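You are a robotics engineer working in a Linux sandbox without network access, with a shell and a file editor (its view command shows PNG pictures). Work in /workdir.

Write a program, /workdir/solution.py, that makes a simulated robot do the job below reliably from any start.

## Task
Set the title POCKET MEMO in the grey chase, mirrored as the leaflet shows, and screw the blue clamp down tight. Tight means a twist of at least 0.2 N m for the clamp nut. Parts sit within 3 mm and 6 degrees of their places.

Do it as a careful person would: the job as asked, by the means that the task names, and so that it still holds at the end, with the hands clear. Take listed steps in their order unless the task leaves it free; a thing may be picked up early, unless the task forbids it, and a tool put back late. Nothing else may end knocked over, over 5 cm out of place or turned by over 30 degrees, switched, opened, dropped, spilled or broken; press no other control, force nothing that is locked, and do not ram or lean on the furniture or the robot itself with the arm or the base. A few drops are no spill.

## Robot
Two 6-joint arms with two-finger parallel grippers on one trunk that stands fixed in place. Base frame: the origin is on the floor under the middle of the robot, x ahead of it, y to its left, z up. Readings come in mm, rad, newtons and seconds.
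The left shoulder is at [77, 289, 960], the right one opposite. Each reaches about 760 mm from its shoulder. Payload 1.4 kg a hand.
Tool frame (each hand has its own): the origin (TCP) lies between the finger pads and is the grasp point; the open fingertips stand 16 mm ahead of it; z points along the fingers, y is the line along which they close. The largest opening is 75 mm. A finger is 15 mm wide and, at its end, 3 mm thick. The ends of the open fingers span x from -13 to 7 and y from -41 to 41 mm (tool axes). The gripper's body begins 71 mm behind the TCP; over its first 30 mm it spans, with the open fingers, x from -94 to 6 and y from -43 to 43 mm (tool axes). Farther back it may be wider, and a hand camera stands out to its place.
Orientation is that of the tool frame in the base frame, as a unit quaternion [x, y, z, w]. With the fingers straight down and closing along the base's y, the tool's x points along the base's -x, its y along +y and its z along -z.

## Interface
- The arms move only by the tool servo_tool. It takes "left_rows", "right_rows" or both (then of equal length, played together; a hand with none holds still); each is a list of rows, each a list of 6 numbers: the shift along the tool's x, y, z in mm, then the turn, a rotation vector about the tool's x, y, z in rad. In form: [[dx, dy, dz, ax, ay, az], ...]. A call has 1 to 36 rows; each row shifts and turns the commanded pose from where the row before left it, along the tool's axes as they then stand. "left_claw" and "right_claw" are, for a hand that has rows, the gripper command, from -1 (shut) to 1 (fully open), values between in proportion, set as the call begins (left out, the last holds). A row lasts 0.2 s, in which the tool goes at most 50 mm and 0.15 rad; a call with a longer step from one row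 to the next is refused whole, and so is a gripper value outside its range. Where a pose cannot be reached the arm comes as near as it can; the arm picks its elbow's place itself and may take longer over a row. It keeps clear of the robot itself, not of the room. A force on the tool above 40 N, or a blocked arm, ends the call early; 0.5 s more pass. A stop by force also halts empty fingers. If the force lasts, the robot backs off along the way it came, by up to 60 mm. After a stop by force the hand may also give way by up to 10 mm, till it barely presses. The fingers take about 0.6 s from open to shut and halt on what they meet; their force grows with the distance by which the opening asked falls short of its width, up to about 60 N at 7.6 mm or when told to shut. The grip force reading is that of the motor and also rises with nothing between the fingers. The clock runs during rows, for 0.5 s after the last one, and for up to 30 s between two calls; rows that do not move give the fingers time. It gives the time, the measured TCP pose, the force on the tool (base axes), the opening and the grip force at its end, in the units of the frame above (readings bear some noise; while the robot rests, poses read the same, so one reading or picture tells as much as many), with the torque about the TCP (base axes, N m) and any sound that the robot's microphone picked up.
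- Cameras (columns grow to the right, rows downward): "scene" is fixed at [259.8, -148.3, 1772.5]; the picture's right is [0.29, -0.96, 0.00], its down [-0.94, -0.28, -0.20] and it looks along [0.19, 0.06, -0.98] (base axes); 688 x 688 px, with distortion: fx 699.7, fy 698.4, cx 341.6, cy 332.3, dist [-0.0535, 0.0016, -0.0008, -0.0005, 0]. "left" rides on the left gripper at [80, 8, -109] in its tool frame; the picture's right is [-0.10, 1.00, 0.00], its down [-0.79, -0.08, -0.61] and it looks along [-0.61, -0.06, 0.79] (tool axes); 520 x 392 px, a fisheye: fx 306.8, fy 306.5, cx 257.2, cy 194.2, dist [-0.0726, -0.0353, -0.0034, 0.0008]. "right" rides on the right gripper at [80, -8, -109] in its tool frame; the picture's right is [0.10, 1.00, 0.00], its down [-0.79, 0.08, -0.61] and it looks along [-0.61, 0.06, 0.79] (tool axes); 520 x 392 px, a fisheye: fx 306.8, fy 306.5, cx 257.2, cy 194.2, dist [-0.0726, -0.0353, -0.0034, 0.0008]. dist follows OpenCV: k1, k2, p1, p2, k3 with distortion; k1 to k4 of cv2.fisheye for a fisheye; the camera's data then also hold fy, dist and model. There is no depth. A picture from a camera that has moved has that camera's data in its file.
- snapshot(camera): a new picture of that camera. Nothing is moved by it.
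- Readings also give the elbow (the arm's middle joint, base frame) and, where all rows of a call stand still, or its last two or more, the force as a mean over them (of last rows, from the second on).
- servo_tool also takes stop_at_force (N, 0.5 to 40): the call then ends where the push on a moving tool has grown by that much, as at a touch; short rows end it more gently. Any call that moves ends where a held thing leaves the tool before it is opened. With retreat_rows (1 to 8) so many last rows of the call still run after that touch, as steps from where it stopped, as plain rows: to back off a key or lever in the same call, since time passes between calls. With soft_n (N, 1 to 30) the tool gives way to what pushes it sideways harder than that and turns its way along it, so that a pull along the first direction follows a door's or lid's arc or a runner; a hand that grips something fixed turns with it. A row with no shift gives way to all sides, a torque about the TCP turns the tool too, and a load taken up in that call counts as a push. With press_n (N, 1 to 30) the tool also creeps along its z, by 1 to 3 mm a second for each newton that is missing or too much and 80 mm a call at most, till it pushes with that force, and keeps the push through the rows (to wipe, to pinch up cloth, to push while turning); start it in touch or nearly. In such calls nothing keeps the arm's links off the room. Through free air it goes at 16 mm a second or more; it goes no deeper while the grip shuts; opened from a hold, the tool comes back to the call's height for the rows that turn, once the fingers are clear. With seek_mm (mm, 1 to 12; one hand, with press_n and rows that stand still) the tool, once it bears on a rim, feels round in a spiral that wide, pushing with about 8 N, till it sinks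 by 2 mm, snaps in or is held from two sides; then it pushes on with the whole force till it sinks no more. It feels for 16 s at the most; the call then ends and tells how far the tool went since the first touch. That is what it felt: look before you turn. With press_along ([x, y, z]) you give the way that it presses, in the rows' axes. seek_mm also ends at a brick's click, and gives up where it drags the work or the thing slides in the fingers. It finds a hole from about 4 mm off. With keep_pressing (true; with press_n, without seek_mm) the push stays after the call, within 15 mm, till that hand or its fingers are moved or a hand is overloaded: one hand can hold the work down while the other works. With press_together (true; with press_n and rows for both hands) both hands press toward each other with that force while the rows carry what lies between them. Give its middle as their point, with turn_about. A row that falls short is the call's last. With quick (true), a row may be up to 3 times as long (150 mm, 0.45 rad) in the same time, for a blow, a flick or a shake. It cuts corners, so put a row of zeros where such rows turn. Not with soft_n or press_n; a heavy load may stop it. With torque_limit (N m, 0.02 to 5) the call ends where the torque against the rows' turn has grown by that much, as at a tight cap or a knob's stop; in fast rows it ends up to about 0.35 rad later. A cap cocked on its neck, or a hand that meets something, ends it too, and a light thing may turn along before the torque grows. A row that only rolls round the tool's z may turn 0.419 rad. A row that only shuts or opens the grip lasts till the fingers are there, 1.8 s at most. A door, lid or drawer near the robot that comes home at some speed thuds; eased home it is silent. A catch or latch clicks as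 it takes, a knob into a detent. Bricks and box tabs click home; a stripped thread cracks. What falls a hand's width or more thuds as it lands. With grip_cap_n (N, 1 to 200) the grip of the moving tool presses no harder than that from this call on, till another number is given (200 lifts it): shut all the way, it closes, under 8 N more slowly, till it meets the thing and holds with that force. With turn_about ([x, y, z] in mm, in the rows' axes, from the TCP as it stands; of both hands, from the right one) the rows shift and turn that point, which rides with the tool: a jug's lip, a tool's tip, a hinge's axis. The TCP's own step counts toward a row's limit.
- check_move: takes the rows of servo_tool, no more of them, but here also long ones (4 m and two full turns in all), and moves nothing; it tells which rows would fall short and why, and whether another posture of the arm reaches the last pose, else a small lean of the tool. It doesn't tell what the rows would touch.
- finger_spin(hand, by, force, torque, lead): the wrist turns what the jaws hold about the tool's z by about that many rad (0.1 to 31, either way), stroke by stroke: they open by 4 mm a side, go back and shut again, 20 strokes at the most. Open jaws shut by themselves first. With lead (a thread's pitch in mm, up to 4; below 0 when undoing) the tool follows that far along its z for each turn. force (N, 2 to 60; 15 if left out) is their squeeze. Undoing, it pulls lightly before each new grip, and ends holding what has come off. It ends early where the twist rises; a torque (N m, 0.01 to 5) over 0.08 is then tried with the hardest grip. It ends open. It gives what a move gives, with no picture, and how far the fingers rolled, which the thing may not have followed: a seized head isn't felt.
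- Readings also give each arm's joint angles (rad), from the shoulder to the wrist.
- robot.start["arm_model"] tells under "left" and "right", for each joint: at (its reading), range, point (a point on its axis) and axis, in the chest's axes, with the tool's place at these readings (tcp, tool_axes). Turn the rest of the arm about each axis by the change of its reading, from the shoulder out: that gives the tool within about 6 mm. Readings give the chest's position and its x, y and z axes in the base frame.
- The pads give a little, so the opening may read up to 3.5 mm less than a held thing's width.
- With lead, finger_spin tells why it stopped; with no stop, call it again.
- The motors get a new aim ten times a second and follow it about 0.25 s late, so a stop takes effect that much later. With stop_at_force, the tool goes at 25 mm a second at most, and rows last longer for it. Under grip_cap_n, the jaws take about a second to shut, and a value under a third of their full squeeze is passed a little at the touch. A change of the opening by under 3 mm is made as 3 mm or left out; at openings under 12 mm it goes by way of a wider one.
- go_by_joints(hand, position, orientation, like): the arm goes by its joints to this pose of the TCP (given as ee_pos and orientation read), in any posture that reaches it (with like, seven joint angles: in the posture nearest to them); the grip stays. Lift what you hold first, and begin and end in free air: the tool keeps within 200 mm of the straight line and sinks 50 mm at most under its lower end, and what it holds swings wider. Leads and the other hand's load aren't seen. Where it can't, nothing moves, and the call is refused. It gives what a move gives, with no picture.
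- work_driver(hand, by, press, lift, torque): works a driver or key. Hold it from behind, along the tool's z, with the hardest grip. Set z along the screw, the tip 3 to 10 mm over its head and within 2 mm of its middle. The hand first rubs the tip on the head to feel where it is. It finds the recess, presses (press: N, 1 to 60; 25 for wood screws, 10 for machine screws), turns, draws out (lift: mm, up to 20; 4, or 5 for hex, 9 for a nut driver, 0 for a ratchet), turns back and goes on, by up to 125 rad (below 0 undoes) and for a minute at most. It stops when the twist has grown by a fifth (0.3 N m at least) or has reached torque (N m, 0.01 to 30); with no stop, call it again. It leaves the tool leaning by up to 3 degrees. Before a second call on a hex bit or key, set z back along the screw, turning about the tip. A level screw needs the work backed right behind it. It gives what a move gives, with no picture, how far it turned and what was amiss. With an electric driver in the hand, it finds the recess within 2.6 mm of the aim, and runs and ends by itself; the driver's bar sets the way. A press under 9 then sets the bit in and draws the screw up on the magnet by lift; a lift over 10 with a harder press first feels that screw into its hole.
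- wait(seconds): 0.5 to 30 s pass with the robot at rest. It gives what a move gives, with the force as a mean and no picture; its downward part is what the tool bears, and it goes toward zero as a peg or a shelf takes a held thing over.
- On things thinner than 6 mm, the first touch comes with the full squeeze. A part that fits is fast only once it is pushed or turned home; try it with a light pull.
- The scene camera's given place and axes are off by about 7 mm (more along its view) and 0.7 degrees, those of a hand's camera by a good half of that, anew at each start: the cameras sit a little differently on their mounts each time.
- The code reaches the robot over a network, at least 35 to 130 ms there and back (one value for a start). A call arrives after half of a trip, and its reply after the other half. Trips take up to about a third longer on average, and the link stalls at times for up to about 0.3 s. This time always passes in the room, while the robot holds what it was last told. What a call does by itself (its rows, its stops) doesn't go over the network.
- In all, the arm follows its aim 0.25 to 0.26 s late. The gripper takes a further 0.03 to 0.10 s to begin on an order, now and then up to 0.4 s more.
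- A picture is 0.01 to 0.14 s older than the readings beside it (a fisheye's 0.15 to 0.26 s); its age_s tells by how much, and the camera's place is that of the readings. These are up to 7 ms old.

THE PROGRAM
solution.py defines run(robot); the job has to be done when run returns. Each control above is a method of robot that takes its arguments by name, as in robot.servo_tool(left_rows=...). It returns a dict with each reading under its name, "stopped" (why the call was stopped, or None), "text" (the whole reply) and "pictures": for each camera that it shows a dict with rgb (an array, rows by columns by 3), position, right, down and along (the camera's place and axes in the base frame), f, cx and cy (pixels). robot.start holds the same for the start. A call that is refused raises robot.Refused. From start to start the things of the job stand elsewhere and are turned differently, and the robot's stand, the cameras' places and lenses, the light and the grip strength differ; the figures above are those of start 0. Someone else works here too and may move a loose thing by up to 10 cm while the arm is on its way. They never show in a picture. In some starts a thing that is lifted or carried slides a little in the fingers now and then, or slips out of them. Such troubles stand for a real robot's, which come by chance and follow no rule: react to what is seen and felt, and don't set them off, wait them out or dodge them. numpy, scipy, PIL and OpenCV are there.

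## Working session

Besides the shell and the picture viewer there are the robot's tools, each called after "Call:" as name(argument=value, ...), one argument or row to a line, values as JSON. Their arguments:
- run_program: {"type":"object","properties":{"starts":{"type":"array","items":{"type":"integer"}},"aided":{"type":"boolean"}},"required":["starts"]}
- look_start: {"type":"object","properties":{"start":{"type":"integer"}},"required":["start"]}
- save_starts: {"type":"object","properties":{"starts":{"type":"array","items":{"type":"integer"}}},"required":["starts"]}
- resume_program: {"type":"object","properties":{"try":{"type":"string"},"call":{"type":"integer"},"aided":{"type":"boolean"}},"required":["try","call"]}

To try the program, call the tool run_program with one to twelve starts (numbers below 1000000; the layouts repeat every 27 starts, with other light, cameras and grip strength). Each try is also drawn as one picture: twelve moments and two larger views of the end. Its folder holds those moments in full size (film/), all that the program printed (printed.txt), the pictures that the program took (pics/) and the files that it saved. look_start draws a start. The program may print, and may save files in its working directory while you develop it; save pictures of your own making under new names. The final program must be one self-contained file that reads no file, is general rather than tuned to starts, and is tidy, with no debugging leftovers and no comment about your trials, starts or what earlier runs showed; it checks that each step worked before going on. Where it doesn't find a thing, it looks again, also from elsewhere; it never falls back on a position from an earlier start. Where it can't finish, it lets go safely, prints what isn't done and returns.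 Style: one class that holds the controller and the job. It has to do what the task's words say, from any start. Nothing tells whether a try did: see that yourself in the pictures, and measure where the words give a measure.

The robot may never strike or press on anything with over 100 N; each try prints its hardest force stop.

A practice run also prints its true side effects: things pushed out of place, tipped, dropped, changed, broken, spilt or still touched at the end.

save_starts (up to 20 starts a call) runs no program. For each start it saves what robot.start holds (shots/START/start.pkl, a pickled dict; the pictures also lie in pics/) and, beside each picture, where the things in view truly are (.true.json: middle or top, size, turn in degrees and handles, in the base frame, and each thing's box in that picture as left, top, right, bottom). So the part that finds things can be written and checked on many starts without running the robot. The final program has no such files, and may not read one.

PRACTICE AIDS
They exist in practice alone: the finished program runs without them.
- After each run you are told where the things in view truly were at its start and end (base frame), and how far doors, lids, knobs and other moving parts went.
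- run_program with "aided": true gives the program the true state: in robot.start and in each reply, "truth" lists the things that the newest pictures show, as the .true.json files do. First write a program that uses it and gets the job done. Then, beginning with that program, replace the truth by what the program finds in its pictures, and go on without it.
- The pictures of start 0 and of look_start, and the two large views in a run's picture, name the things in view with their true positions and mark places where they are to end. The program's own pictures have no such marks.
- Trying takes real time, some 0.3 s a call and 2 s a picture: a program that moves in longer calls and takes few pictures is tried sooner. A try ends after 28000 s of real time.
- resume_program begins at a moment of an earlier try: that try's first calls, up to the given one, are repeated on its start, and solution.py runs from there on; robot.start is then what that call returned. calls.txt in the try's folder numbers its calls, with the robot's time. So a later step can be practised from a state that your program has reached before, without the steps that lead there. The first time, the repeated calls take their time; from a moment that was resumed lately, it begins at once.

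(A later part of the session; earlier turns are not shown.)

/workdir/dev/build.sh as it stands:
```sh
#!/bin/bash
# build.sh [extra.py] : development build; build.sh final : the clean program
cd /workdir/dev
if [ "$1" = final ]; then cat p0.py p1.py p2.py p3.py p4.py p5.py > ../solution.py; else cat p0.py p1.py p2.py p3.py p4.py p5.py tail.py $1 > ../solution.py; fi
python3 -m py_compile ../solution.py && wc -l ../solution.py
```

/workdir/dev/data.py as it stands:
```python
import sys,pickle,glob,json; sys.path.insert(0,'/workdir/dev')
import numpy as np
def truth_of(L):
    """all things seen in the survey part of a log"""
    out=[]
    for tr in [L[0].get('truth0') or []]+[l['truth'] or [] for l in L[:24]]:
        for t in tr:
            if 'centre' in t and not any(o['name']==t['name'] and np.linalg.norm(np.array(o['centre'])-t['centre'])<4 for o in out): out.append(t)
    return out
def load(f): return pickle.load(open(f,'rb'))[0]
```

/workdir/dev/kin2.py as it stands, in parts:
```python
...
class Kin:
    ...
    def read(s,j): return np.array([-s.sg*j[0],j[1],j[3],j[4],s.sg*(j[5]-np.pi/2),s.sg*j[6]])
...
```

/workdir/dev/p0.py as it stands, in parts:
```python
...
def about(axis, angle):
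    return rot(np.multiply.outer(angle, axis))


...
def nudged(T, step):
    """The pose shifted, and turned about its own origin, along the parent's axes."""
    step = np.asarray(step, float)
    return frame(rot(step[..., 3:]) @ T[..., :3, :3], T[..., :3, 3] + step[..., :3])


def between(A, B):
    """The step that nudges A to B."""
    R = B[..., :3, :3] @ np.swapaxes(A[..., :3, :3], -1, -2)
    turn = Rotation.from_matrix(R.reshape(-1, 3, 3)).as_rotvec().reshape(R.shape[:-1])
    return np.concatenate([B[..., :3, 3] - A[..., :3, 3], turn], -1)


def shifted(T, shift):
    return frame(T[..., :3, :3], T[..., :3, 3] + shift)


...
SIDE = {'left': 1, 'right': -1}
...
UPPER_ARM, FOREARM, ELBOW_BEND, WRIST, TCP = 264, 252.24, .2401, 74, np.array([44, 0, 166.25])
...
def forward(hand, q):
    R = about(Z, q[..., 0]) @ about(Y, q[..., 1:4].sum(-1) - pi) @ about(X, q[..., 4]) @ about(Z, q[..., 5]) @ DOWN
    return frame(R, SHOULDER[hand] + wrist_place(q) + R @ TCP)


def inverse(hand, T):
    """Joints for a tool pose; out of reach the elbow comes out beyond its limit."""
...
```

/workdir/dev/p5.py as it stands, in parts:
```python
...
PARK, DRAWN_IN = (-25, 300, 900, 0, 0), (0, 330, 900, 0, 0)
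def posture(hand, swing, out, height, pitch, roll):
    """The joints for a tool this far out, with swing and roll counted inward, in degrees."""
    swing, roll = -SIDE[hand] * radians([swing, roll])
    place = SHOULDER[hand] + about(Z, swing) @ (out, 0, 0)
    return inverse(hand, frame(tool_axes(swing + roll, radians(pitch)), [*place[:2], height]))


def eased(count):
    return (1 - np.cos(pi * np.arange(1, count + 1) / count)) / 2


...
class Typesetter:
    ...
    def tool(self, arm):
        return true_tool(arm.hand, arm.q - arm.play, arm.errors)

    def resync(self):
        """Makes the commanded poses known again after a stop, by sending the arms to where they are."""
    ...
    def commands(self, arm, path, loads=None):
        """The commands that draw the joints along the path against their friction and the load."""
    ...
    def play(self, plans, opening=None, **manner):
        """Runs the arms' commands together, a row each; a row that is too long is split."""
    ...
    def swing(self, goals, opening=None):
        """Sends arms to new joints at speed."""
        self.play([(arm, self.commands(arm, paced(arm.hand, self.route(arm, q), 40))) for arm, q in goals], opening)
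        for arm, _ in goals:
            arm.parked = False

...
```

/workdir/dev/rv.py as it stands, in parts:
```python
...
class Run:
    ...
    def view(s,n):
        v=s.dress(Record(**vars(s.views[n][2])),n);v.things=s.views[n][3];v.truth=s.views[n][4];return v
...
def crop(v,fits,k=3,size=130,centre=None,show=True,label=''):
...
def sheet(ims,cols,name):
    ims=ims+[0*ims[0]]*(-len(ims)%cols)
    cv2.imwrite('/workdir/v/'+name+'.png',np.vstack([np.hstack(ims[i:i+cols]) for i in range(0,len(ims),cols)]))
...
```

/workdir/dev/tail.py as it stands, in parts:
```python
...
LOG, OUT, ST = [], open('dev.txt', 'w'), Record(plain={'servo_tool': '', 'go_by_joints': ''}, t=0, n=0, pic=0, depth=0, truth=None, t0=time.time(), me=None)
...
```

```bash
cd /workdir/dev; cat > a.py <<'E'
from rv import *
np.set_printoptions(precision=1,suppress=True,linewidth=200)
for s in (16,19,1,11):
  R=Run('024_start%d'%s)
  for hand in SIDE:
    rows={'down':[],'up':[],'small':[]}
    for l in R.log:
        if l[0]=='glide' and l[2]==hand and l[6] and l[7]<1:
            _,pic,hand,q0,q,c,free,load,g=l
            w=between(forward(hand,q0),forward(hand,g)); m=between(forward(hand,g),forward(hand,q))[:3]@about(Z,q[0])
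            k='down' if w[2]<-20 else 'up' if w[2]>20 else 'small'
            rows[k].append(np.r_[m,(c-q)[1:4]*1e3,(g-q0)[1:4]*1e3])
    for k,r in rows.items():
        if len(r)>3: r=np.array(r);print(s,hand,k,len(r),'miss',r[:,:3].mean(0),r[:,:3].std(0),'trail',r[:,3:6].mean(0),r[:,3:6].std(0),'want',r[:,6:].mean(0),r[:,6:].std(0))
E
python3 a.py
```

```text
16 right up 4 miss [-0.9 -0.  -2.2] [0.9 1.3 0.4] trail [-29.6 -20.8  14. ] [3.3 5.7 4.1] want [-66.6 -46.  112.6] [13.8  8.5  7.2]
19 left down 16 miss [-1.  -0.4 -1.8] [0.9 1.2 2.4] trail [26.4  1.7 -3.9] [6.2 7.  7.2] want [  75.1   50.5 -133.8] [37.9  8.5 26.1]
19 left up 29 miss [-0.3  0.5 -0.1] [1.3 0.9 1.4] trail [-24.8 -19.9   8.4] [5.6 7.5 5.8] want [-84.1 -49.7 133.7] [30.5 13.  27.2]
19 left small 23 miss [-1.4 -0.1 -1.8] [2.3 0.9 4.1] trail [  3.3 -20.6   8.1] [27.2 10.3  8.7] want [  1.  -15.8   7.6] [ 8.6 13.3  8.2]
19 right up 4 miss [-2.2 -0.3 -2.7] [0.6 1.5 0.3] trail [-30.5 -23.9  12.5] [3.7 3.8 2.9] want [-56.6 -50.8 107.5] [5.1 5.3 3.1]
19 right small 6 miss [-1.7 -0.1 -2. ] [0.7 0.7 1. ] trail [  7.6 -19.7   4.4] [24.8 15.2 14.7] want [  1.7 -13.5   5.8] [ 6.4 10.8 10.8]
1 left up 5 miss [-0.3  0.8 -2. ] [1.  0.9 1.2] trail [-33.3 -16.4  13.3] [5.1 5.5 4.2] want [-60.6 -49.7 110.3] [9.5 7.8 5.8]
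1 left small 11 miss [-1.5 -0.5 -2. ] [1.4 1.  1.3] trail [  8.5 -19.2  10.3] [22.8 11.3 11.8] want [  1.3 -12.5   6.8] [ 6.8 12.5 10.8]
1 right down 9 miss [-1.1 -0.4 -1. ] [1.6 0.7 1.4] trail [23.4  5.3 -8.8] [4.7 2.5 3.9] want [  74.2   40.7 -116.5] [19.1 11.  20. ]
1 right up 15 miss [-0.6 -0.2 -0.5] [1.1 1.1 0.9] trail [-22.8 -15.3   6.2] [6.8 3.6 3.9] want [-87.4 -47.2 134.7] [22.5  5.3 22.6]
1 right small 9 miss [-1.  -0.2 -1. ] [1.3 0.9 1.5] trail [  1.9 -13.6  -1.1] [23.9 10.1 12.2] want [-0.4 -4.8  0.4] [4.8 9.3 6.2]
11 left down 4 miss [-2.6 -0.3 -3. ] [0.6 1.1 0.7] trail [ 23.1   6.2 -10.5] [2.3 5.9 5.9] want [  63.    36.7 -107.6] [15.3 18.5  8.9]
11 left up 8 miss [-0.1  0.6 -2. ] [0.8 1.1 0.7] trail [-33.8 -14.7  14.1] [4.  5.6 5.5] want [-69.1 -36.6 105.8] [7.6 8.3 5.5]
11 left small 9 miss [-0.4 -0.8 -1.5] [1.4 1.4 2.3] trail [-20.4  -2.3   1.8] [21.5 15.  15.8] want [-6.   1.3 -2.2] [12.5 21.6 12.1]
11 right down 13 miss [-1.4  1.1 -1. ] [2.  1.2 2.4] trail [24.5 -0.2 -9.6] [5.7 7.9 4.1] want [  86.4   30.8 -119.8] [24.6 22.5 26.1]
11 right up 25 miss [ 0.  -0.1  0.2] [1.7 0.8 1.2] trail [-23.5 -13.4   5.5] [7.2 9.1 5.1] want [-87.1 -42.5 129.5] [20.4 12.1 17.7]
11 right small 28 miss [-0.6  1.2 -0.1] [2.  1.7 2.2] trail [ 1.4 -6.8 -2.5] [24.4 15.7 12.2] want [ 0.8 -4.   0.5] [10.8 18.3 21.2]
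```

```bash
cd /workdir/dev; cat > x3.py <<'E'
def DEV(me):
    me.resync(); rng=np.random.default_rng(1); D=[]
    arm=me.arms[0]; me.swing([(me.arms[1], posture('right',*PARK))])
    prof={'cos':lambda d:eased(int(d/9)+2),'cos5':lambda d:eased(int(d/5)+2),'lin3':lambda d:np.linspace(0,1,int(d/3)+1)[1:],'lin6':lambda d:np.linspace(0,1,int(d/6)+1)[1:],'lin12':lambda d:np.linspace(0,1,int(d/12)+1)[1:]}
    for P in ((20,300,830,0,0),(20,400,830,0,0),(20,480,830,12,0),(20,600,830,42,0)):
        q=posture('left',*P); me.swing([(arm,q)]); T0=forward('left',q)
        for rep in range(4):
            for name,f in prof.items():
                for H in (38,16):
                    def go(G,f):
                        S=forward('left',arm.q-arm.play); st=between(S,G)
                        path=inverse('left',nudged(S,f(norm(st[:3]))[:,None]*st)); q0=arm.q
                        me.play([(arm,me.commands(arm,np.vstack([path,path[-1]])))])
                        return q0,arm.q,arm.command,path[-1]
                    go(shifted(T0,H*Z+rng.normal(size=3)*(2,2,0)),prof['cos'])
                    D.append((P,name,H,go(shifted(T0,rng.normal(size=3)*(1,1,1)),f)))
    LOG.append(('D',D))
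E
./build.sh x3.py
```

```text
1862 ../solution.py
```

Call:
run_program(
  starts=[19,11],
  aided=true,
)

```text
start 19: the program ran to its end; ended at 657 s after 327 calls; force stops 0; side effects: none; picture: runs/025_start19/film.png
truly, at the start (base frame, mm): type chase middle [378.0, 57.0, 755.0], turned 138.0 degrees; letter p block middle [476.0, -63.0, 752.0], turned -131.0 degrees; letter o block middle [518.0, -220.0, 760.0], turned -112.0 degrees; letter c block middle [508.0, -22.0, 752.0], turned 62.0 degrees; letter k block middle [529.0, 238.0, 760.0], turned 87.0 degrees; letter e block middle [487.0, 126.0, 752.0], turned -175.0 degrees; letter t block middle [642.0, -22.0, 752.0], turned -26.0 degrees; type spacer middle [361.0, 224.0, 750.0], turned 8.0 degrees; letter m block middle [634.0, 162.0, 752.0], turned -8.0 degrees; letter e block middle [326.0, -71.0, 752.0], turned 118.0 degrees; letter m block middle [348.0, -163.0, 752.0], turned 55.0 degrees; letter o block middle [489.0, 34.0, 752.0], turned -74.0 degrees; type spacer middle [502.0, 78.0, 750.0], turned -76.0 degrees; line clamp middle [580.0, 63.0, 750.0], turned -53.0 degrees; clamp nut middle [594.0, -30.0, 746.0], turned 106.0 degrees; letter r block middle [495.0, 230.0, 760.0], turned -90.0 degrees
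truly, at the end (base frame, mm): type chase middle [378.0, 57.0, 755.0], turned 138.0 degrees; letter p block middle [476.0, -63.0, 752.0], turned -131.0 degrees; letter o block middle [518.0, -220.0, 760.0], turned -112.0 degrees; letter c block middle [508.0, -22.0, 752.0], turned 62.0 degrees; letter k block middle [529.0, 238.0, 760.0], turned 87.0 degrees; letter e block middle [487.0, 126.0, 752.0], turned -175.0 degrees; letter t block middle [642.0, -22.0, 752.0], turned -26.0 degrees; type spacer middle [361.0, 224.0, 750.0], turned 8.0 degrees; letter m block middle [634.0, 162.0, 752.0], turned -8.0 degrees; letter e block middle [326.0, -71.0, 752.0], turned 118.0 degrees; letter m block middle [348.0, -163.0, 752.0], turned 55.0 degrees; letter o block middle [489.0, 34.0, 752.0], turned -74.0 degrees; type spacer middle [502.0, 78.0, 750.0], turned -76.0 degrees; line clamp middle [580.0, 63.0, 750.0], turned -53.0 degrees; clamp nut middle [594.0, -30.0, 746.0], turned 106.0 degrees; leaflet middle [790.0, 74.0, 873.0], turned -87.0 degrees

start 11: the program ran to its end; ended at 649 s after 327 calls; force stops 0; side effects: none; picture: runs/025_start11/film.png
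truly, at the start (base frame, mm): type chase middle [457.0, -21.0, 755.0], turned -96.0 degrees; letter p block middle [602.0, -148.0, 752.0], turned 110.0 degrees; letter o block middle [340.0, -211.0, 752.0], turned 52.0 degrees; letter c block middle [504.0, -158.0, 760.0], turned -113.0 degrees; letter k block middle [540.0, 44.0, 752.0], turned -46.0 degrees; letter e block middle [376.0, 164.0, 752.0], turned -38.0 degrees; letter t block middle [579.0, -79.0, 752.0], turned -128.0 degrees; type spacer middle [560.0, -11.0, 750.0], turned 55.0 degrees; letter m block middle [441.0, 150.0, 760.0], turned -16.0 degrees; letter e block middle [488.0, 114.0, 760.0], turned -96.0 degrees; letter m block middle [526.0, -53.0, 752.0], turned 0.0 degrees; letter o block middle [601.0, -4.0, 752.0], turned -57.0 degrees; type spacer middle [425.0, 108.0, 758.0], turned 74.0 degrees; line clamp middle [334.0, -49.0, 750.0], turned -97.0 degrees; clamp nut middle [379.0, -126.0, 746.0], turned 21.0 degrees; letter f block middle [447.0, -268.0, 760.0], turned -90.0 degrees
truly, at the end (base frame, mm): type chase middle [457.0, -21.0, 755.0], turned -96.0 degrees; letter p block middle [602.0, -148.0, 752.0], turned 110.0 degrees; letter o block middle [340.0, -211.0, 752.0], turned 52.0 degrees; letter c block middle [504.0, -158.0, 760.0], turned -113.0 degrees; letter k block middle [540.0, 44.0, 752.0], turned -46.0 degrees; letter e block middle [376.0, 164.0, 752.0], turned -38.0 degrees; letter t block middle [579.0, -79.0, 752.0], turned -128.0 degrees; type spacer middle [560.0, -11.0, 750.0], turned 55.0 degrees; letter m block middle [441.0, 150.0, 760.0], turned -16.0 degrees; letter e block middle [488.0, 114.0, 760.0], turned -96.0 degrees; letter m block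 middle [526.0, -53.0, 752.0], turned 0.0 degrees; letter o block middle [601.0, -4.0, 752.0], turned -57.0 degrees; type spacer middle [425.0, 108.0, 758.0], turned 74.0 degrees; line clamp middle [334.0, -49.0, 750.0], turned -97.0 degrees; clamp nut middle [379.0, -126.0, 746.0], turned 21.0 degrees; leaflet middle [781.0, 22.0, 873.0], turned -93.0 degrees
```

```bash
cd /workdir/dev; cat > a.py <<'E'
from rv import *
np.set_printoptions(precision=1,suppress=True,linewidth=200)
for s in (19,11):
    D=pickle.load(open('/workdir/runs/025_start%d/log.pkl'%s,'rb'))[-1][1]
    Ps=sorted({d[0] for d in D})
    for name in ('cos','cos5','lin3','lin6','lin12'):
        for H in (38,16):
            M=np.array([[between(forward('left',g),forward('left',q))[:3]@about(Z,q[0]) for P2,n,h,(q0,q,c,g) in D if (P2,n,h)==(P,name,H)] for P in Ps])
            T=np.array([[(c-q)[1:4]*1e3 for P2,n,h,(q0,q,c,g) in D if (P2,n,h)==(P,name,H)] for P in Ps])
            print(s,name.ljust(5),H,'z',M[:,:,2].mean(1),'x',M[:,:,0].mean(1),'sd',np.sqrt(M.var(1,ddof=1).mean(0)),'trail',*T.mean(1).round().astype(int).T)
E
python3 a.py
```

```text
19 cos   38 z [-1.2 -0.6 -1.8 -0.5] x [-1.7 -0.2 -1.1  0.1] sd [0.8 1.6 0.8] trail [17 27 33 32] [12 10 -3  5] [-9 -4  3 -4]
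19 cos   16 z [-0.7 -1.  -1.8 -1.7] x [-1.3 -0.6 -1.3 -0.8] sd [0.9 1.4 0.9] trail [19 25 29 17] [11 11  5 -3] [-9 -6 -5 -6]
19 cos5  38 z [-0.4 -1.1 -2.6 -1.2] x [-1.5 -0.9 -2.  -0. ] sd [0.8 1.5 1.1] trail [20 30 33 28] [11  3 -5 12] [-10   1   3 -11]
19 cos5  16 z [-0.1 -0.9 -1.7 -0.5] x [-0.5 -1.1 -1.5  0.6] sd [1.  1.4 1.2] trail [20 28 31 29] [14 -2  2  3] [-9 -3 -3 -7]
19 lin3  38 z [-0.3 -1.  -0.6 -1.4] x [-1.1 -1.  -0.6 -0.5] sd [0.7 1.1 1.1] trail [19 27 31 32] [14  8  6  3] [-11  -5  -4  -2]
19 lin3  16 z [-0.3 -1.6 -0.9  0.3] x [-0.2 -1.  -1.4  0.7] sd [1.2 1.4 1.7] trail [18 25 33 30] [16  0  2 -5] [-10  -3  -4  -7]
19 lin6  38 z [-0.5 -0.6 -1.  -1.1] x [-1.7 -1.2 -1.9 -0.6] sd [1.1 1.8 0.9] trail [21 31 33 33] [10  2  1  2] [-8  0 -4 -2]
19 lin6  16 z [-1.4 -2.  -0.6 -1.9] x [-1.8 -1.  -0.  -0.9] sd [1.1 1.2 0.7] trail [20 25 29 31] [ 7  7 -7 -5] [-4 -2 -5 -4]
19 lin12 38 z [-0.7 -2.  -2.1 -4.4] x [-1.9 -1.9 -2.6 -0.9] sd [0.8 1.6 1.1] trail [19 26 31 23] [11  4 -1 12] [-11  -3  -5 -11]
19 lin12 16 z [-1.3 -1.8 -1.4 -2.3] x [-2.2 -2.2 -0.9 -1.7] sd [1.2 1.4 1.7] trail [18 25 29 16] [11  6 -2  5] [-10  -6  -5 -11]
11 cos   38 z [-1.7 -3.8 -5.4 -5.2] x [-2.  -0.8 -2.  -0.9] sd [0.8 1.1 1.2] trail [11 11 13 18] [17 21 20 20] [-16 -13 -17 -20]
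11 cos   16 z [-1.8 -0.1 -2.4 -4.9] x [-2.  -0.2 -0.9 -0.6] sd [1.5 1.1 2.3] trail [ 14 -16 -23   3] [14 21 24 13] [-12 -15 -20 -20]
11 cos5  38 z [-1.8 -3.9 -5.2 -4.4] x [-2.2 -1.7 -1.6 -0.6] sd [1.  0.8 0.9] trail [15 11 14 18] [11 20 18 22] [-10 -15 -15 -21]
11 cos5  16 z [-2.6 -3.  -4.3 -3.3] x [-2.  -0.9 -1.3 -0.6] sd [0.9 0.7 1.5] trail [14 14 15  6] [10 21 22 21] [ -7 -14 -18 -22]
11 lin3  38 z [-1.7 -3.1 -4.  -3.8] x [-2.1 -0.5 -1.   0. ] sd [0.5 1.  0.6] trail [15 14 17 17] [12 20 18 27] [-10 -12 -13 -24]
11 lin3  16 z [-1.9 -2.1 -4.6 -3.6] x [-1.8 -0.5 -0.9 -0.5] sd [0.9 0.7 1.6] trail [14 -7 14  4] [13 18 21 25] [-10 -11 -15 -25]
11 lin6  38 z [-2.  -3.3 -4.  -4.9] x [-2.6 -0.9 -2.  -0.9] sd [0.6 1.2 0.8] trail [14 14 19 16] [12 19 14 27] [-12 -13 -14 -28]
11 lin6  16 z [-2.1 -2.4 -3.8 -5.8] x [-2.6 -1.4 -1.4 -1.4] sd [1.1 1.5 1.4] trail [14  3 17 17] [12 21 11 22] [-11 -17 -16 -24]
11 lin12 38 z [-2.  -4.  -4.6 -9. ] x [-3.7 -2.2 -1.7 -2.7] sd [0.7 1.2 1.3] trail [14 12 13 10] [11 18 23 26] [-15 -15 -20 -31]
11 lin12 16 z [-2.2 -2.8 -4.  -2.3] x [-4.2 -1.3 -1.8 -0.6] sd [1.1 1.4 2.9] trail [ 14  -1   1 -20] [ 9 26 23 22] [-15 -21 -21 -24]
```

```bash
cd /workdir/dev; for f in ../runs/0{1[5-9],2[0-4]}*/dev.txt; do if grep -q "held thing left" $f; then echo $f; grep -B3 "SAYS.*held thing left" $f | cut -c1-140; fi; done; ./d 024 1 24 52 | grep -v "track" | head -30
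```

```text
../runs/016_start11/dev.txt
  132 p031   track clamp 0.61/162 (333.8 -47.4 749.6 y-97.6 t0.3) T:line cla [ 0.2 -1.6  0.4] y-97 t0
  134 p031   glide miss [0.3 0.6 -0.3|0.2 -0.1 -0.1]
  135 p032   track clamp 0.63/163 (333.5 -47.5 749.5 y-97.6 t0.2) T:line cla [ 0.5 -1.5  0.5] y-97 t0
  138 p032   SAYS servo_tool  stopped in row 8 (right hand): the held thing left the tool; the commanded pose is now the measured one
../runs/022_start19/dev.txt
  119 p032   track clamp 0.58/169 (292.3 199.6 750.1 y-109.8 t0.1) T:line cla [ 0.7  0.4 -0.1] y-110 t0
  122 p032   glide miss [1.3 -0.4 -0.2|-0.1 -0.1 -0.3]
  123 p033   track clamp 0.57/168 (292.2 199.9 749.0 y-109.6 t0.3) T:line cla [0.8 0.1 1. ] y-110 t0
  126 p033   SAYS servo_tool  stopped in row 7 (left hand): the held thing left the tool; the commanded pose is now the measured one
../runs/024_start19/dev.txt
  543 p119   track T 0.75/113 (293.8 196.5 751.3 y-91.7 t0.3) T:letter t [1.2 1.5 0.7] y-91 t0
  546 p119  glide miss [0.2 -0.3 -0.2|-0.2 -0.2 -0.2] load 0.4
  547 p120  check_grip 0.75/62 w15.6 at [ 2.6 -0.1 16.2] pitch -0.2 T:letter t [ 0.6  1.2 -0.8] y-91 t0
  550 p120  SAYS servo_tool  stopped in row 8 (left hand): the held thing left the tool; the commanded pose is now the measured one
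--
  926 p206   track M 0.51/149 (350.8 -165.7 752.5 y56.6 t0.4) T:letter m [-2.8  2.7 -0.5] y55 t0
  928 p206   glide miss [-0.6 3.0 -1.5|0.3 0.2 0.2]
  929 p207   track M 0.39/133 (354.0 -168.2 752.6 y54.0 t0.2) T:letter m [-6.   5.2 -0.6] y55 t0
  932 p207   SAYS servo_tool  stopped in row 7 (left hand): the held thing left the tool; the commanded pose is now the measured one
52 p024 find_all call 56
52 p024 carry_chase lift 39 to (380.6 146.4 772.0 y169.3 t39.0)
52 p024 take chase right (465.3 78.4 753.0 y-90.1 t0.5) tool (465.3 63.5 772.0 y-90.1 t39.0) open 25 cost 3.5 call 56
94 p025 glide miss [0.7 1.9 2.0|0.1 -0.2 0.1]
96 p026 glide miss [-0.3 1.9 1.0|0.1 -0.3 0.2]
103 p027 SAYS servo_tool stopped in row 10 (right hand): the arm was blocked; the commanded pose is now the measured one
105 p027 TROUBLE stopped in row 10 (right hand): the arm was blocked; the commanded pose is now the measured one lastfit 0.36/380
109 p027 glide miss [1.6 0.8 1.4|0.3 -0.4 0.0]
166 p051 find_all call 131
166 p051 carry_chase lift 39 to (381.7 146.0 775.7 y169.3 t33.0)
166 p051 take chase right (450.7 63.2 754.2 y-91.9 t2.7) tool (450.4 49.4 775.7 y-91.9 t33.0) open 25 cost 3.2 call 131
206 p052 glide miss [1.9 2.4 3.7|0.5 -0.4 -0.1]
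```

```bash
cd /workdir/dev; ./d 024 1 51 82 | grep -v "^[0-9]* p0[0-9]* track [A-Z]" | head -32; grep -n "" ../runs/024_start1/calls.txt | sed -n 60,72p | cut -c1-260; python3 rv.py 024_start1 27 54 -s 390 -k 2
```

```text
166 p051 find_all call 131
166 p051 carry_chase lift 39 to (381.7 146.0 775.7 y169.3 t33.0)
166 p051 take chase right (450.7 63.2 754.2 y-91.9 t2.7) tool (450.4 49.4 775.7 y-91.9 t33.0) open 25 cost 3.2 call 131
204 p052 track chase 0.39/306 (451.2 61.8 754.4 y-91.0 t0.2) T:cha [-0.2 -2.8 0.6] y-91 t0
206 p052 glide miss [1.9 2.4 3.7|0.5 -0.4 -0.1]
207 p053 track chase 0.36/373 (451.5 61.6 753.6 y-91.3 t0.1) T:cha [-0.5 -2.6 1.4] y-91 t0
209 p053 glide miss [-1.0 -1.1 -1.7|-0.0 0.1 -0.0]
211 p054 track chase 0.37/369 (451.2 62.5 755.4 y-91.1 t0.4) T:cha [-0.2 -3.5 -0.4] y-91 t0
216 p054 glide miss [2.7 1.3 8.4|0.2 -1.1 -0.3] load 13.5
218 p054 SAYS servo_tool stopped in row 5 (right hand): the arm was blocked; the commanded pose is now the measured one
220 p054 TROUBLE stopped in row 5 (right hand): the arm was blocked; the commanded pose is now the measured one lastfit 0.37/369
224 p054 glide miss [0.9 0.3 0.5|0.2 -0.3 0.0]
282 p078 find_all call 209
282 p078 carry_chase lift 42 to (316.3 148.1 781.1 y164.3 t27.0)
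282 p078 take chase right (436.5 46.0 756.6 y-93.0 t4.8) tool (436.1 33.5 781.1 y-93.2 t27.0) open 25 cost 2.9 call 209
319 p079 track chase 0.32/335 (436.9 46.8 755.3 y-92.1 t1.3) T:cha [ 0.1 -4.8 2.7] y-92 t2
321 p079 glide miss [0.5 2.7 1.4|0.4 -0.1 0.5]
322 p080 track chase 0.33/368 (436.5 46.7 755.9 y-92.0 t1.4) T:cha [ 0.5 -4.7 2.1] y-92 t2
324 p080 glide miss [1.1 2.1 2.6|0.3 -0.2 0.0]
325 p081 track chase 0.34/368 (436.8 46.6 755.8 y-92.2 t1.4) T:cha [ 0.2 -4.6 2.2] y-92 t2
326 p081 glide miss [1.9 2.1 3.6|0.4 -0.4 -0.0]
327 p082 TROUBLE the chase is not where it was lastfit 0.21/367
331 p082 glide miss [0.5 -0.1 1.3|0.1 -0.1 -0.0]
60:60 91.4 s wait
61:61 91.5 s snapshot
62:62 93.5 s servo_tool
63:63 94.5 s wait
64:64 94.6 s snapshot
65:65 96.0 s servo_tool
66:66 97.1 s wait
67:67 97.2 s snapshot
68:68 98.2 s servo_tool
69:69 100.2 s servo_tool
70:70 103.3 s servo_tool
71:71 104.0 s go_by_joints
72:72 104.8 s go_by_joints
```

View /workdir/v/r.png

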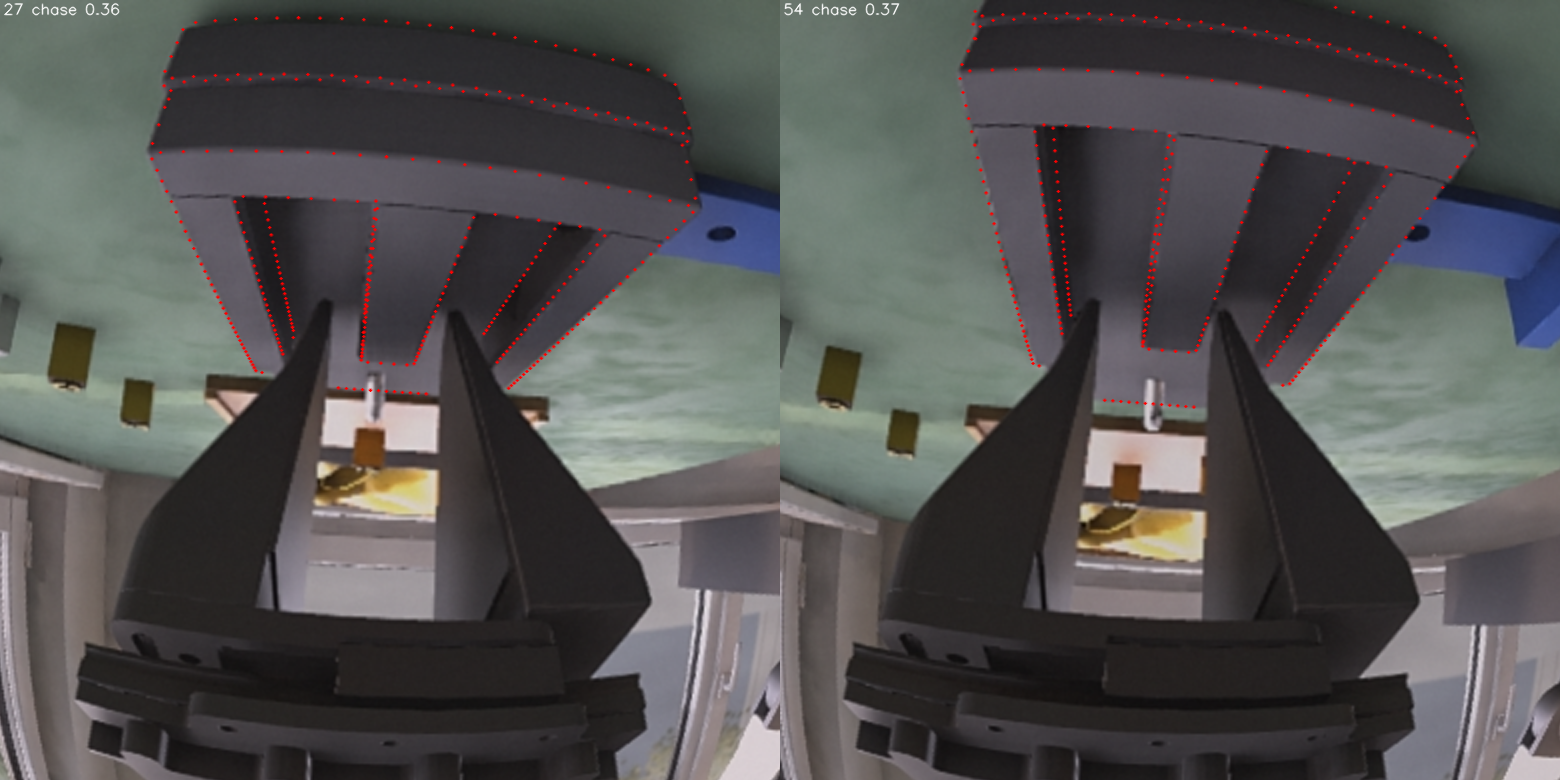

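```bash
cd /workdir/dev; cat > a.py <<'E'
from rv import *
np.set_printoptions(precision=0,suppress=True,linewidth=200)
for d in sorted(glob.glob('/workdir/runs/0[12]*')):
    try: L=pickle.load(open(d+'/log.pkl','rb'))
    except Exception: continue
    if not isinstance(L,list): continue
    G=[l for l in L if isinstance(l,tuple) and l[0]=='glide' and len(l)==9 and l[7]>5]
    blocked_='blocked' in open(d+'/dev.txt').read() if os.path.exists(d+'/dev.txt') else None
    for _,pic,hand,q0,q,c,free,load,g in G[:]:
        b=between(forward(hand,q),forward(hand,c))
        print(d[14:],pic,blocked_,'load %.1f'%load,'gap %.0f mm %.0f mrad'%(norm(b[:3]),1e3*norm(b[3:])),(c-q)*1e3,'bend %.2f'%(c[2]-ELBOW_BEND))
E
python3 a.py | awk '{k=$1 $2; if(k!=p){if(l)print l}; p=k; if($7>m[k]){m[k]=$7; l=$0}} END{print l}'
```

```text
016_start1 54 True load 15.6 gap 111 mm 274 mrad [   8. -131.  -66.  -77.   47.  -12.] bend 0.94
016_start1 93 True load 13.5 gap 71 mm 159 mrad [   3. -106.  -69.   16.    6.   13.] bend 1.23
016_start11 28 False load 16.1 gap 88 mm 216 mrad [  -5. -121.  -62.  -30.   30.    7.] bend 1.00
017_start16 27 False load 13.5 gap 80 mm 185 mrad [   4. -117.  -62.   -5.   -8.   -6.] bend 1.03
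019_start16 27 False load 13.5 gap 78 mm 187 mrad [   3. -122.  -48.  -16.   -5.   -6.] bend 1.03
022_start16 27 False load 13.5 gap 80 mm 186 mrad [   3. -119.  -57.  -10.   -9.   -5.] bend 1.03
023_start16 26 False load 13.5 gap 80 mm 184 mrad [   9. -118.  -59.   -5.  -14.   -8.] bend 1.03
024_start1 54 True load 13.5 gap 108 mm 261 mrad [   8. -130.  -66.  -69.   40.  -16.] bend 0.95
024_start1 112 True load 13.5 gap 76 mm 175 mrad [   5. -115.  -65.    6.   -9.   -6.] bend 1.06
024_start11 27 False load 13.5 gap 84 mm 208 mrad [  -7. -120.  -55.  -29.   11.   10.] bend 1.00
024_start16 27 False load 15.6 gap 82 mm 193 mrad [  -2. -121.  -59.  -13.   -8.    8.] bend 1.02
```

```bash
cd /workdir/dev; ls; sed -n 1,60p tplan.py 2>/dev/null
```

```text
__pycache__
a.py
ard.py
ard2.py
build.sh
cal.py
chasefit.pkl
d
data.py
ed.py
err.py
est.py
ex.py
fing.pkl
fing.py
fitchase.py
geo.py
hyst.py
kin.py
kin2.py
layouts.pkl
off.py
p0.py
p1.py
p2.py
p3.py
p4.py
p5.py
prep.py
rv.py
shapes.pkl
survey_exp.py
t1.py
tail.py
tfind.py
vis.py
vis_log.py
x1.py
x2.py
x3.py
x4.py
```

```bash
cd /workdir/dev; python3 - <<'E'
import pickle
L=pickle.load(open('layouts.pkl','rb'))
print(type(L),len(L))
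l=L[12]
for t in (l if isinstance(l,list) else l.values()): print({k:v for k,v in t.items() if k in('name','centre','size','yaw','tilt','foot_top_z')} if isinstance(t,dict) else t)
E
cat off.py prep.py; ls -d ../runs/009* ../runs/010* | wc -l
```

```text
<class 'dict'> 27
{'name': 'type chase', 'centre': [480.0, 91.0, 755.0], 'size': [166.0, 72.0, 30.0], 'yaw': -92.0, 'tilt': 0, 'foot_top_z': [740.0, 770.0]}
{'name': 'letter p block', 'centre': [411.0, 80.0, 752.0], 'size': [12.0, 17.0, 23.0], 'yaw': 142.0, 'tilt': 0, 'foot_top_z': [740.0, 763.0]}
{'name': 'letter o block', 'centre': [324.0, -100.0, 752.0], 'size': [14.0, 17.0, 23.0], 'yaw': -160.0, 'tilt': 0, 'foot_top_z': [740.0, 763.0]}
{'name': 'letter c block', 'centre': [438.0, 218.0, 760.0], 'size': [13.0, 17.0, 23.0], 'yaw': 148.0, 'tilt': 0, 'foot_top_z': [748.0, 771.0]}
{'name': 'letter k block', 'centre': [603.0, 272.0, 752.0], 'size': [13.0, 17.0, 23.0], 'yaw': -173.0, 'tilt': 0, 'foot_top_z': [740.0, 763.0]}
{'name': 'letter e block', 'centre': [349.0, 146.0, 752.0], 'size': [12.0, 17.0, 23.0], 'yaw': -34.0, 'tilt': 0, 'foot_top_z': [740.0, 763.0]}
{'name': 'letter t block', 'centre': [598.0, 148.0, 752.0], 'size': [12.0, 17.0, 23.0], 'yaw': -84.0, 'tilt': 0, 'foot_top_z': [740.0, 763.0]}
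{'name': 'type spacer', 'centre': [364.0, 338.0, 750.0], 'size': [9.0, 17.0, 20.0], 'yaw': -24.0, 'tilt': 0, 'foot_top_z': [740.0, 760.0]}
{'name': 'letter m block', 'centre': [614.0, 212.0, 752.0], 'size': [16.0, 17.0, 23.0], 'yaw': -63.0, 'tilt': 0, 'foot_top_z': [740.0, 763.0]}
{'name': 'letter e block', 'centre': [356.0, -23.0, 752.0], 'size': [12.0, 17.0, 23.0], 'yaw': 79.0, 'tilt': 0, 'foot_top_z': [740.0, 763.0]}
{'name': 'letter m block', 'centre': [285.0, 72.0, 752.0], 'size': [16.0, 17.0, 23.0], 'yaw': 45.0, 'tilt': 0, 'foot_top_z': [740.0, 763.0]}
{'name': 'letter o block', 'centre': [522.0, 188.0, 747.0], 'size': [14.0, 17.0, 23.0], 'yaw': -6.0, 'tilt': 90, 'foot_top_z': [740.0, 754.0]}
{'name': 'type spacer', 'centre': [346.0, 40.0, 750.0], 'size': [9.0, 17.0, 20.0], 'yaw': 69.0, 'tilt': 0, 'foot_top_z': [740.0, 760.0]}
{'name': 'line clamp', 'centre': [585.0, 72.0, 750.0], 'size': [64.0, 48.0, 20.0], 'yaw': 115.0, 'tilt': 0, 'foot_top_z': [740.0, 760.0]}
{'name': 'clamp nut', 'centre': [457.0, -35.0, 751.0], 'size': [26.0, 26.0, 13.0], 'yaw': -50.0, 'tilt': 37, 'foot_top_z': [735.0, 767.0]}
{'name': 'letter f block', 'centre': [447.0, -168.0, 760.0], 'size': [11.0, 17.0, 23.0], 'yaw': -90.0, 'tilt': 0, 'foot_top_z': [748.0, 771.0]}
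{'name': 'letter r block', 'centre': [495.0, 280.0, 760.0], 'size': [13.0, 17.0, 23.0], 'yaw': -90.0, 'tilt': 0, 'foot_top_z': [748.0, 771.0]}
{'name': 'type board', 'centre': [495.0, -120.0, 746.0], 'size': [156.0, 160.0, 12.0], 'yaw': -90.0, 'tilt': 0, 'foot_top_z': [740.0, 752.0]}
{'name': 'leaflet', 'centre': [773.0, 87.0, 873.0], 'size': [420.0, 193.0, 265.0], 'yaw': -93.0, 'tilt': 0, 'foot_top_z': [740.0, 1005.0]}
from data import *
import time,os
for _p in ('p0','p1','p2','p3','p4'):
    if os.path.exists(f'/workdir/dev/{_p}.py'): exec(compile(open(f'/workdir/dev/{_p}.py').read(),_p,'exec'))
np.set_printoptions(precision=2,suppress=True,linewidth=200)
LOGS=sorted(glob.glob('/workdir/runs/009*/log.pkl')+glob.glob('/workdir/runs/010*/log.pkl'))
def views_of(L):
    V=[];arms={h:Record(hand=h,errors=np.zeros(13),learnt=np.zeros(13),doubt=ERRORS) for h in SIDE}
    for l in L:
        p=l['pic'];h=l['cam']
        v=Record(rgb=p['rgb'],dist=p['dist'],focal=np.array([p['f'],p['fy']]),centre=np.array([p['cx'],p['cy']]),arm=arms[h],field=None,slack=np.zeros(6),tone=toned(p['rgb']),free=np.ones(p['rgb'].shape[:2],np.float32),tag=l['tag'],truth=l['truth'])
        v.read=frame(Rotation.from_matrix(np.array([p['right'],p['down'],p['along']]).T).as_matrix(),p['position'])
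        v.tool=frame(Rotation.from_quat(l['last'][h+'_orientation']).as_matrix(),l['last'][h+'_ee_pos']);V.append(v)
    for h,a in arms.items():
        vs=[v for v in V if v.arm is a];Ts=np.array([inv(v.tool)@v.read for v in vs]);M=nudged(Ts[0],np.median(between(Ts[0],Ts),0))
        a.mount=fit_mount(vs[:12],M);q=None;play=np.zeros(6)
        for v in vs:
            v.q=inverse(h,v.read@inv(M))
            if q is not None: play=np.clip(play+v.q-q,-PLAY,PLAY)
            q=v.q;v.q=q-play;aim(v);v.free=free_pixels(v,v.pose@inv(a.mount),75,3)
    return V
def kind_of(t):
    n=t['name']
    return n[7].upper() if n.startswith('letter') else {'type spacer':'spacer','type chase':'chase','line clamp':'clamp','clamp nut':'nut'}.get(n)
from off import *
for f in LOGS:
    L=load(f);V=views_of(L[:24]);T=calibrate(V);tr=[t for t in truth_of(L) if kind_of(t)]
    for h in SIDE: vs=[v for v in V if v.arm.hand==h];vs[0].arm.green=table_hue(vs)
    pickle.dump((V,T,tr,overview(V)),open(f.replace('log.pkl','ov.pkl'),'wb'))
15
```

```bash
cd /workdir/dev; python3 - <<'E'
import pickle
L=pickle.load(open('layouts.pkl','rb'))
for k in range(27):
    l=L[k]
    s=' '.join('%s(%d,%d y%d)'%(t['name'].split()[-1][:5],*t['centre'][:2],t['yaw']) for t in l if t['name'] in('type chase','type board','leaflet','drip tray'))
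    s+=' '+' '.join('%s(%d,%d,%d y%d t%d)'%(t['name'][7:8] if 'letter' in t['name'] else t['name'][-6:],*t['centre'],t['yaw'],t['tilt']) for t in l if 5<t.get('tilt',0) and 'leaf' not in t['name'] and 'centre' in t and abs(t['centre'][1])<450)
    print(k,s)
E
```

```text
0 chase(541,-64 y-88) tray(495,351 y-90) board(488,-268 y-98) c(415,-364,746 y-179 t90)
1 chase(465,76 y-90) 
2 chase(391,71 y-93) 
3 chase(362,-129 y89) tray(445,351 y-90) board(495,-313 y-95) o(528,-413,748 y-5 t90) o(456,24,748 y-172 t90)
4 chase(472,69 y-74) 
5 chase(462,89 y98) board(495,-120 y-90) spacer(481,-216,745 y126 t90)
6 chase(519,87 y-99) 
7 chase(535,-64 y-5) tray(445,401 y-90) board(509,-259 y-84) t(454,-169,748 y8 t90)
8 chase(467,33 y-83) 
9 chase(435,-62 y-1) 
10 chase(408,-54 y152) board(511,-227 y-87) o(377,156,748 y76 t90)
11 chase(457,-21 y-96) 
12 chase(480,91 y-92) board(495,-120 y-90) leafl(773,87 y-93) o(522,188,747 y-6 t90) mp nut(457,-35,751 y-50 t37)
13 chase(515,76 y-90) 
14 chase(462,-72 y-105) 
15 chase(465,-33 y-93) board(417,-244 y-74) t(460,273,748 y8 t90)
16 chase(423,-14 y-7) 
17 chase(427,24 y121) board(495,-170 y-90) leafl(750,107 y-87) o(551,128,747 y115 t90)
18 chase(468,-81 y-94) 
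19 chase(378,57 y138) 
20 chase(488,-82 y-7) 
21 chase(465,26 y-90) 
22 chase(457,86 y-89) board(387,-148 y-70) p(311,-206,748 y27 t90)
23 chase(343,96 y178) 
24 chase(402,-28 y-174) board(495,-170 y-90) m(447,324,748 y22 t90)
25 chase(449,109 y-134) board(495,-70 y-90) e(463,421,746 y-107 t90) t(546,228,746 y77 t90)
26 chase(407,28 y166) board(495,-220 y-90) t(605,188,746 y157 t90)
```

```bash
cd /workdir/dev; ./d 024 1 | grep -B2 "TROUBLE the [OK]"; ./d 024 1 | grep OFF; echo; ./d 024 11 | grep "OFF\|TROUBLE\|SAYS\|===="
```

```text
547 p125 glide miss [-0.7 0.8 -0.2|-0.1 0.1 -0.0]
548 p126 track chase 0.40/369 (262.8 -64.3 754.3 y-131.8 t0.4) T:cha [-0.8 -3.7 0.7] y-132 t0
548 p126 TROUBLE the O is not where it was lastfit 0.34/106
--
837 p191 glide miss [1.8 1.3 0.8|0.1 -0.1 0.0]
838 p192 track chase 0.40/375 (262.7 -64.1 755.0 y-131.6 t0.4) T:cha [-0.7 -3.9 -0. ] y-132 t0
838 p192 TROUBLE the K is not where it was lastfit 0.31/108
496 p119 confirm P OFF [-0.9 0.0 0.4|-0.3 -0.4 0.7]
704 p167 confirm O OFF [-0.8 1.2 0.2|-0.0 -0.1 -0.3]
765 p179 confirm C OFF [2.4 -0.4 -0.6|-0.2 0.9 -1.5]

120 p028 set_block P ======== call 78
188 p041 confirm P OFF [-0.9 -0.0 0.4|0.1 -0.4 0.2]
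188 p041 set_block O ======== call 128
275 p056 confirm O OFF [-0.9 1.2 0.4|-0.1 -0.4 0.3]
275 p056 set_block C ======== call 191
312 p063 confirm C OFF [-1.3 -0.4 -0.0|-0.3 -0.2 1.1]
312 p063 set_block K ======== call 219
360 p071 TROUBLE the K is not where it was lastfit 0.01/114
423 p095 set_block K ======== call 312
481 p101 confirm K OFF [-1.7 1.2 0.1|-0.3 -0.3 0.1]
481 p101 set_block E ======== call 338
555 p113 confirm E OFF [-1.8 -0.3 -0.0|-0.2 0.2 0.4]
555 p113 set_block T ======== call 389
649 p132 confirm T OFF [-1.9 1.1 -0.0|-0.0 -0.1 0.0]
649 p132 set_block spacer ======== call 464
707 p144 TROUBLE the hand doesn't get to the spacer lastfit 0.53/67
770 p168 set_block spacer ======== call 568
835 p177 TROUBLE the spacer doesn't go into its slot lastfit 0.44/194
896 p201 set_block spacer ======== call 661
994 p218 TROUBLE the spacer stands on something lastfit 0.47/216
1054 p242 set_block spacer ======== call 784
1054 p242 TROUBLE no hand gets at the spacer lastfit -0.14/176
```

```bash
cd /workdir/dev; W=130 ./d 024 11 134 144 | grep -v "^.*check_grip" | head -24; W=130 ./d 024 11 172 177 | tail -24; cat > a.py <<'E'
from rv import *
R=Run('024_start1');Q=Run('024_start11')
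ims=[]
for r,n in ((R,126),(R,192),(Q,139),(Q,143),(Q,174),(Q,175),(Q,176),(Q,177)):
    v=r.view(n);F=sorted(r.fits.get(n,[]),key=lambda f:f.kind=='chase')
    ims.append(crop(v,F,3,150,centre=(v.tool@[0,0,25,1])[:3],label=str(n)))
sheet(ims,4,'r')
E
python3 a.py
```

```text
663 p134 track spacer 0.53/67 (424.7 108.8 757.6 y72.5 t0.2) T:spa [ 0.3 -0.8 0.4] y74 t0
667 p134 glide miss [-1.1 0.1 0.5|0.1 0.2 -0.0] load 0.2
668 p135 put (297.5 -138.7 760.4 y-138.7 t9.2)
674 p136 glide miss [2.0 -1.9 -1.3|-0.5 -0.7 -0.0] load 0.2
678 p136 glide miss [-0.9 0.7 2.3|-0.1 -0.1 0.0]
679 p137 track spacer 0.52/67 (295.6 -137.6 750.2 y42.0 t0.1) T:spa [-1.6 -0.4 -0.2] y42 t0
679 p137 take spacer right (295.6 -137.6 750.2 y-138.0 t0.0) tool (298.9 -134.6 768.9 y-138.0 t0.0) open 32 cost 0.0 call 485
689 p138 track spacer 0.59/67 (294.6 -136.5 749.9 y-139.2 t0.1) T:spa [-0.6 -1.5 0.1] y42 t0
690 p138 glide miss [1.8 -4.2 -0.2|-0.3 -0.3 0.0]
691 p139 track spacer 0.50/67 (294.7 -136.7 750.0 y-140.7 t0.1) T:spa [-0.7 -1.3 -0. ] y42 t0
693 p139 glide miss [2.0 -5.0 -0.5|-0.3 -0.1 0.0]
694 p140 track spacer 0.49/67 (295.5 -136.7 750.1 y-140.4 t0.1) T:spa [-1.5 -1.3 -0.1] y42 t0
695 p140 glide miss [2.0 -4.4 -1.3|-0.2 0.1 -0.1]
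696 p141 track spacer 0.58/67 (295.4 -136.4 750.1 y-141.4 t0.1) T:spa [-1.4 -1.6 -0.1] y42 t0
698 p141 glide miss [2.7 -4.2 -0.3|-0.1 -0.0 -0.1]
699 p142 track spacer 0.63/67 (295.0 -137.0 750.0 y-140.8 t0.2) T:spa [-1. -1. 0.] y42 t0
701 p142 glide miss [1.4 -4.0 -0.6|-0.0 -0.0 0.1]
702 p143 track spacer 0.66/67 (295.3 -136.1 750.1 y-140.5 t0.2) T:spa [-1.3 -1.9 -0.1] y42 t0
704 p143 glide miss [0.6 -3.2 -0.4|-0.0 -0.0 0.2]
705 p144 track spacer 0.53/67 (294.6 -136.3 749.8 y-139.3 t0.1) T:spa [-0.6 -1.7 0.2] y42 t0
707 p144 glide miss [-0.2 -2.4 -1.6|-0.2 0.3 0.3]
707 p144 TROUBLE the hand doesn't get to the spacer lastfit 0.53/67
710 p144 glide miss [-0.1 -0.3 0.4|0.1 -0.1 -0.1]
820 p174 steer to [-13.5 -11.8 14. ] lack [-0.2 4.1 1.1]
821 p175 check_grip 0.72/39 w15.6 at [ 3.8 0.2 20.4] pitch -0.4 T:spa [ 0.4 -1.7 1. ] y59 t1
821 p175 track chase 0.40/193 (242.9 16.8 752.5 y-120.8 t0.5) T:cha [ 0.1 -1.8 2.5] y-120 t0
821 p175 sight [-13.2 -15.1 13.4|-0.5 -0.2 0.0]
822 p175 glide miss [1.6 -2.3 -0.8|-0.2 -0.2 -0.1] load 0.2
822 p175 steer to [-13.5 -11.8 14. ] lack [ 1.2 2.6 -0.8]
825 p175 glide miss [-4.9 -4.4 -5.1|-0.3 1.6 0.2] load 0.2
825 p175 steer to [ -0.5 -20.8 14. ] lack [ 6.8 -2.4 -5. ]
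827 p175 glide miss [3.5 -1.6 0.4|0.2 -0.2 -0.1] load 0.2
827 p175 steer to [-13.5 -11.8 14. ] lack [-0.5 3.9 0.3]
828 p176 check_grip 0.69/39 w15.6 at [ 3.8 0.2 20.3] pitch -0.3 T:spa [ 0.7 -2.8 0.6] y59 t1
828 p176 track chase 0.42/215 (242.7 16.5 753.2 y-120.6 t0.4) T:cha [ 0.3 -1.5 1.8] y-120 t0
828 p176 sight [-13.4 -15.3 13.1|0.1 -0.1 -0.0]
830 p176 glide miss [2.7 -2.5 -0.2|-0.0 0.0 -0.2] load 0.2
830 p176 steer to [-13.5 -11.8 14. ] lack [ 0.9 3.6 -0.1]
832 p176 glide miss [-4.0 -7.8 -5.2|-0.8 0.8 0.2] load 0.2
832 p176 steer to [ -0.5 -17.8 14. ] lack [ 9.2 0.4 -5.1]
834 p176 glide miss [3.2 -0.9 0.5|-0.1 -0.1 -0.2] load 0.2
834 p176 steer to [-13.5 -11.8 14. ] lack [-0.8 3.2 0.5]
835 p177 check_grip 0.74/39 w15.6 at [ 3.8 0.3 20.3] pitch -0.3 T:spa [ 0.5 -2.1 1.1] y60 t1
835 p177 track chase 0.44/194 (242.6 16.0 754.2 y-120.3 t0.4) T:cha [ 0.4 -1. 0.8] y-120 t0
835 p177 sight [-13.4 -14.8 12.8|-0.4 0.4 -0.1]
835 p177 TROUBLE the spacer doesn't go into its slot lastfit 0.44/194
839 p177 glide miss [-2.0 -4.7 -3.5|-0.7 0.3 -0.1]
```

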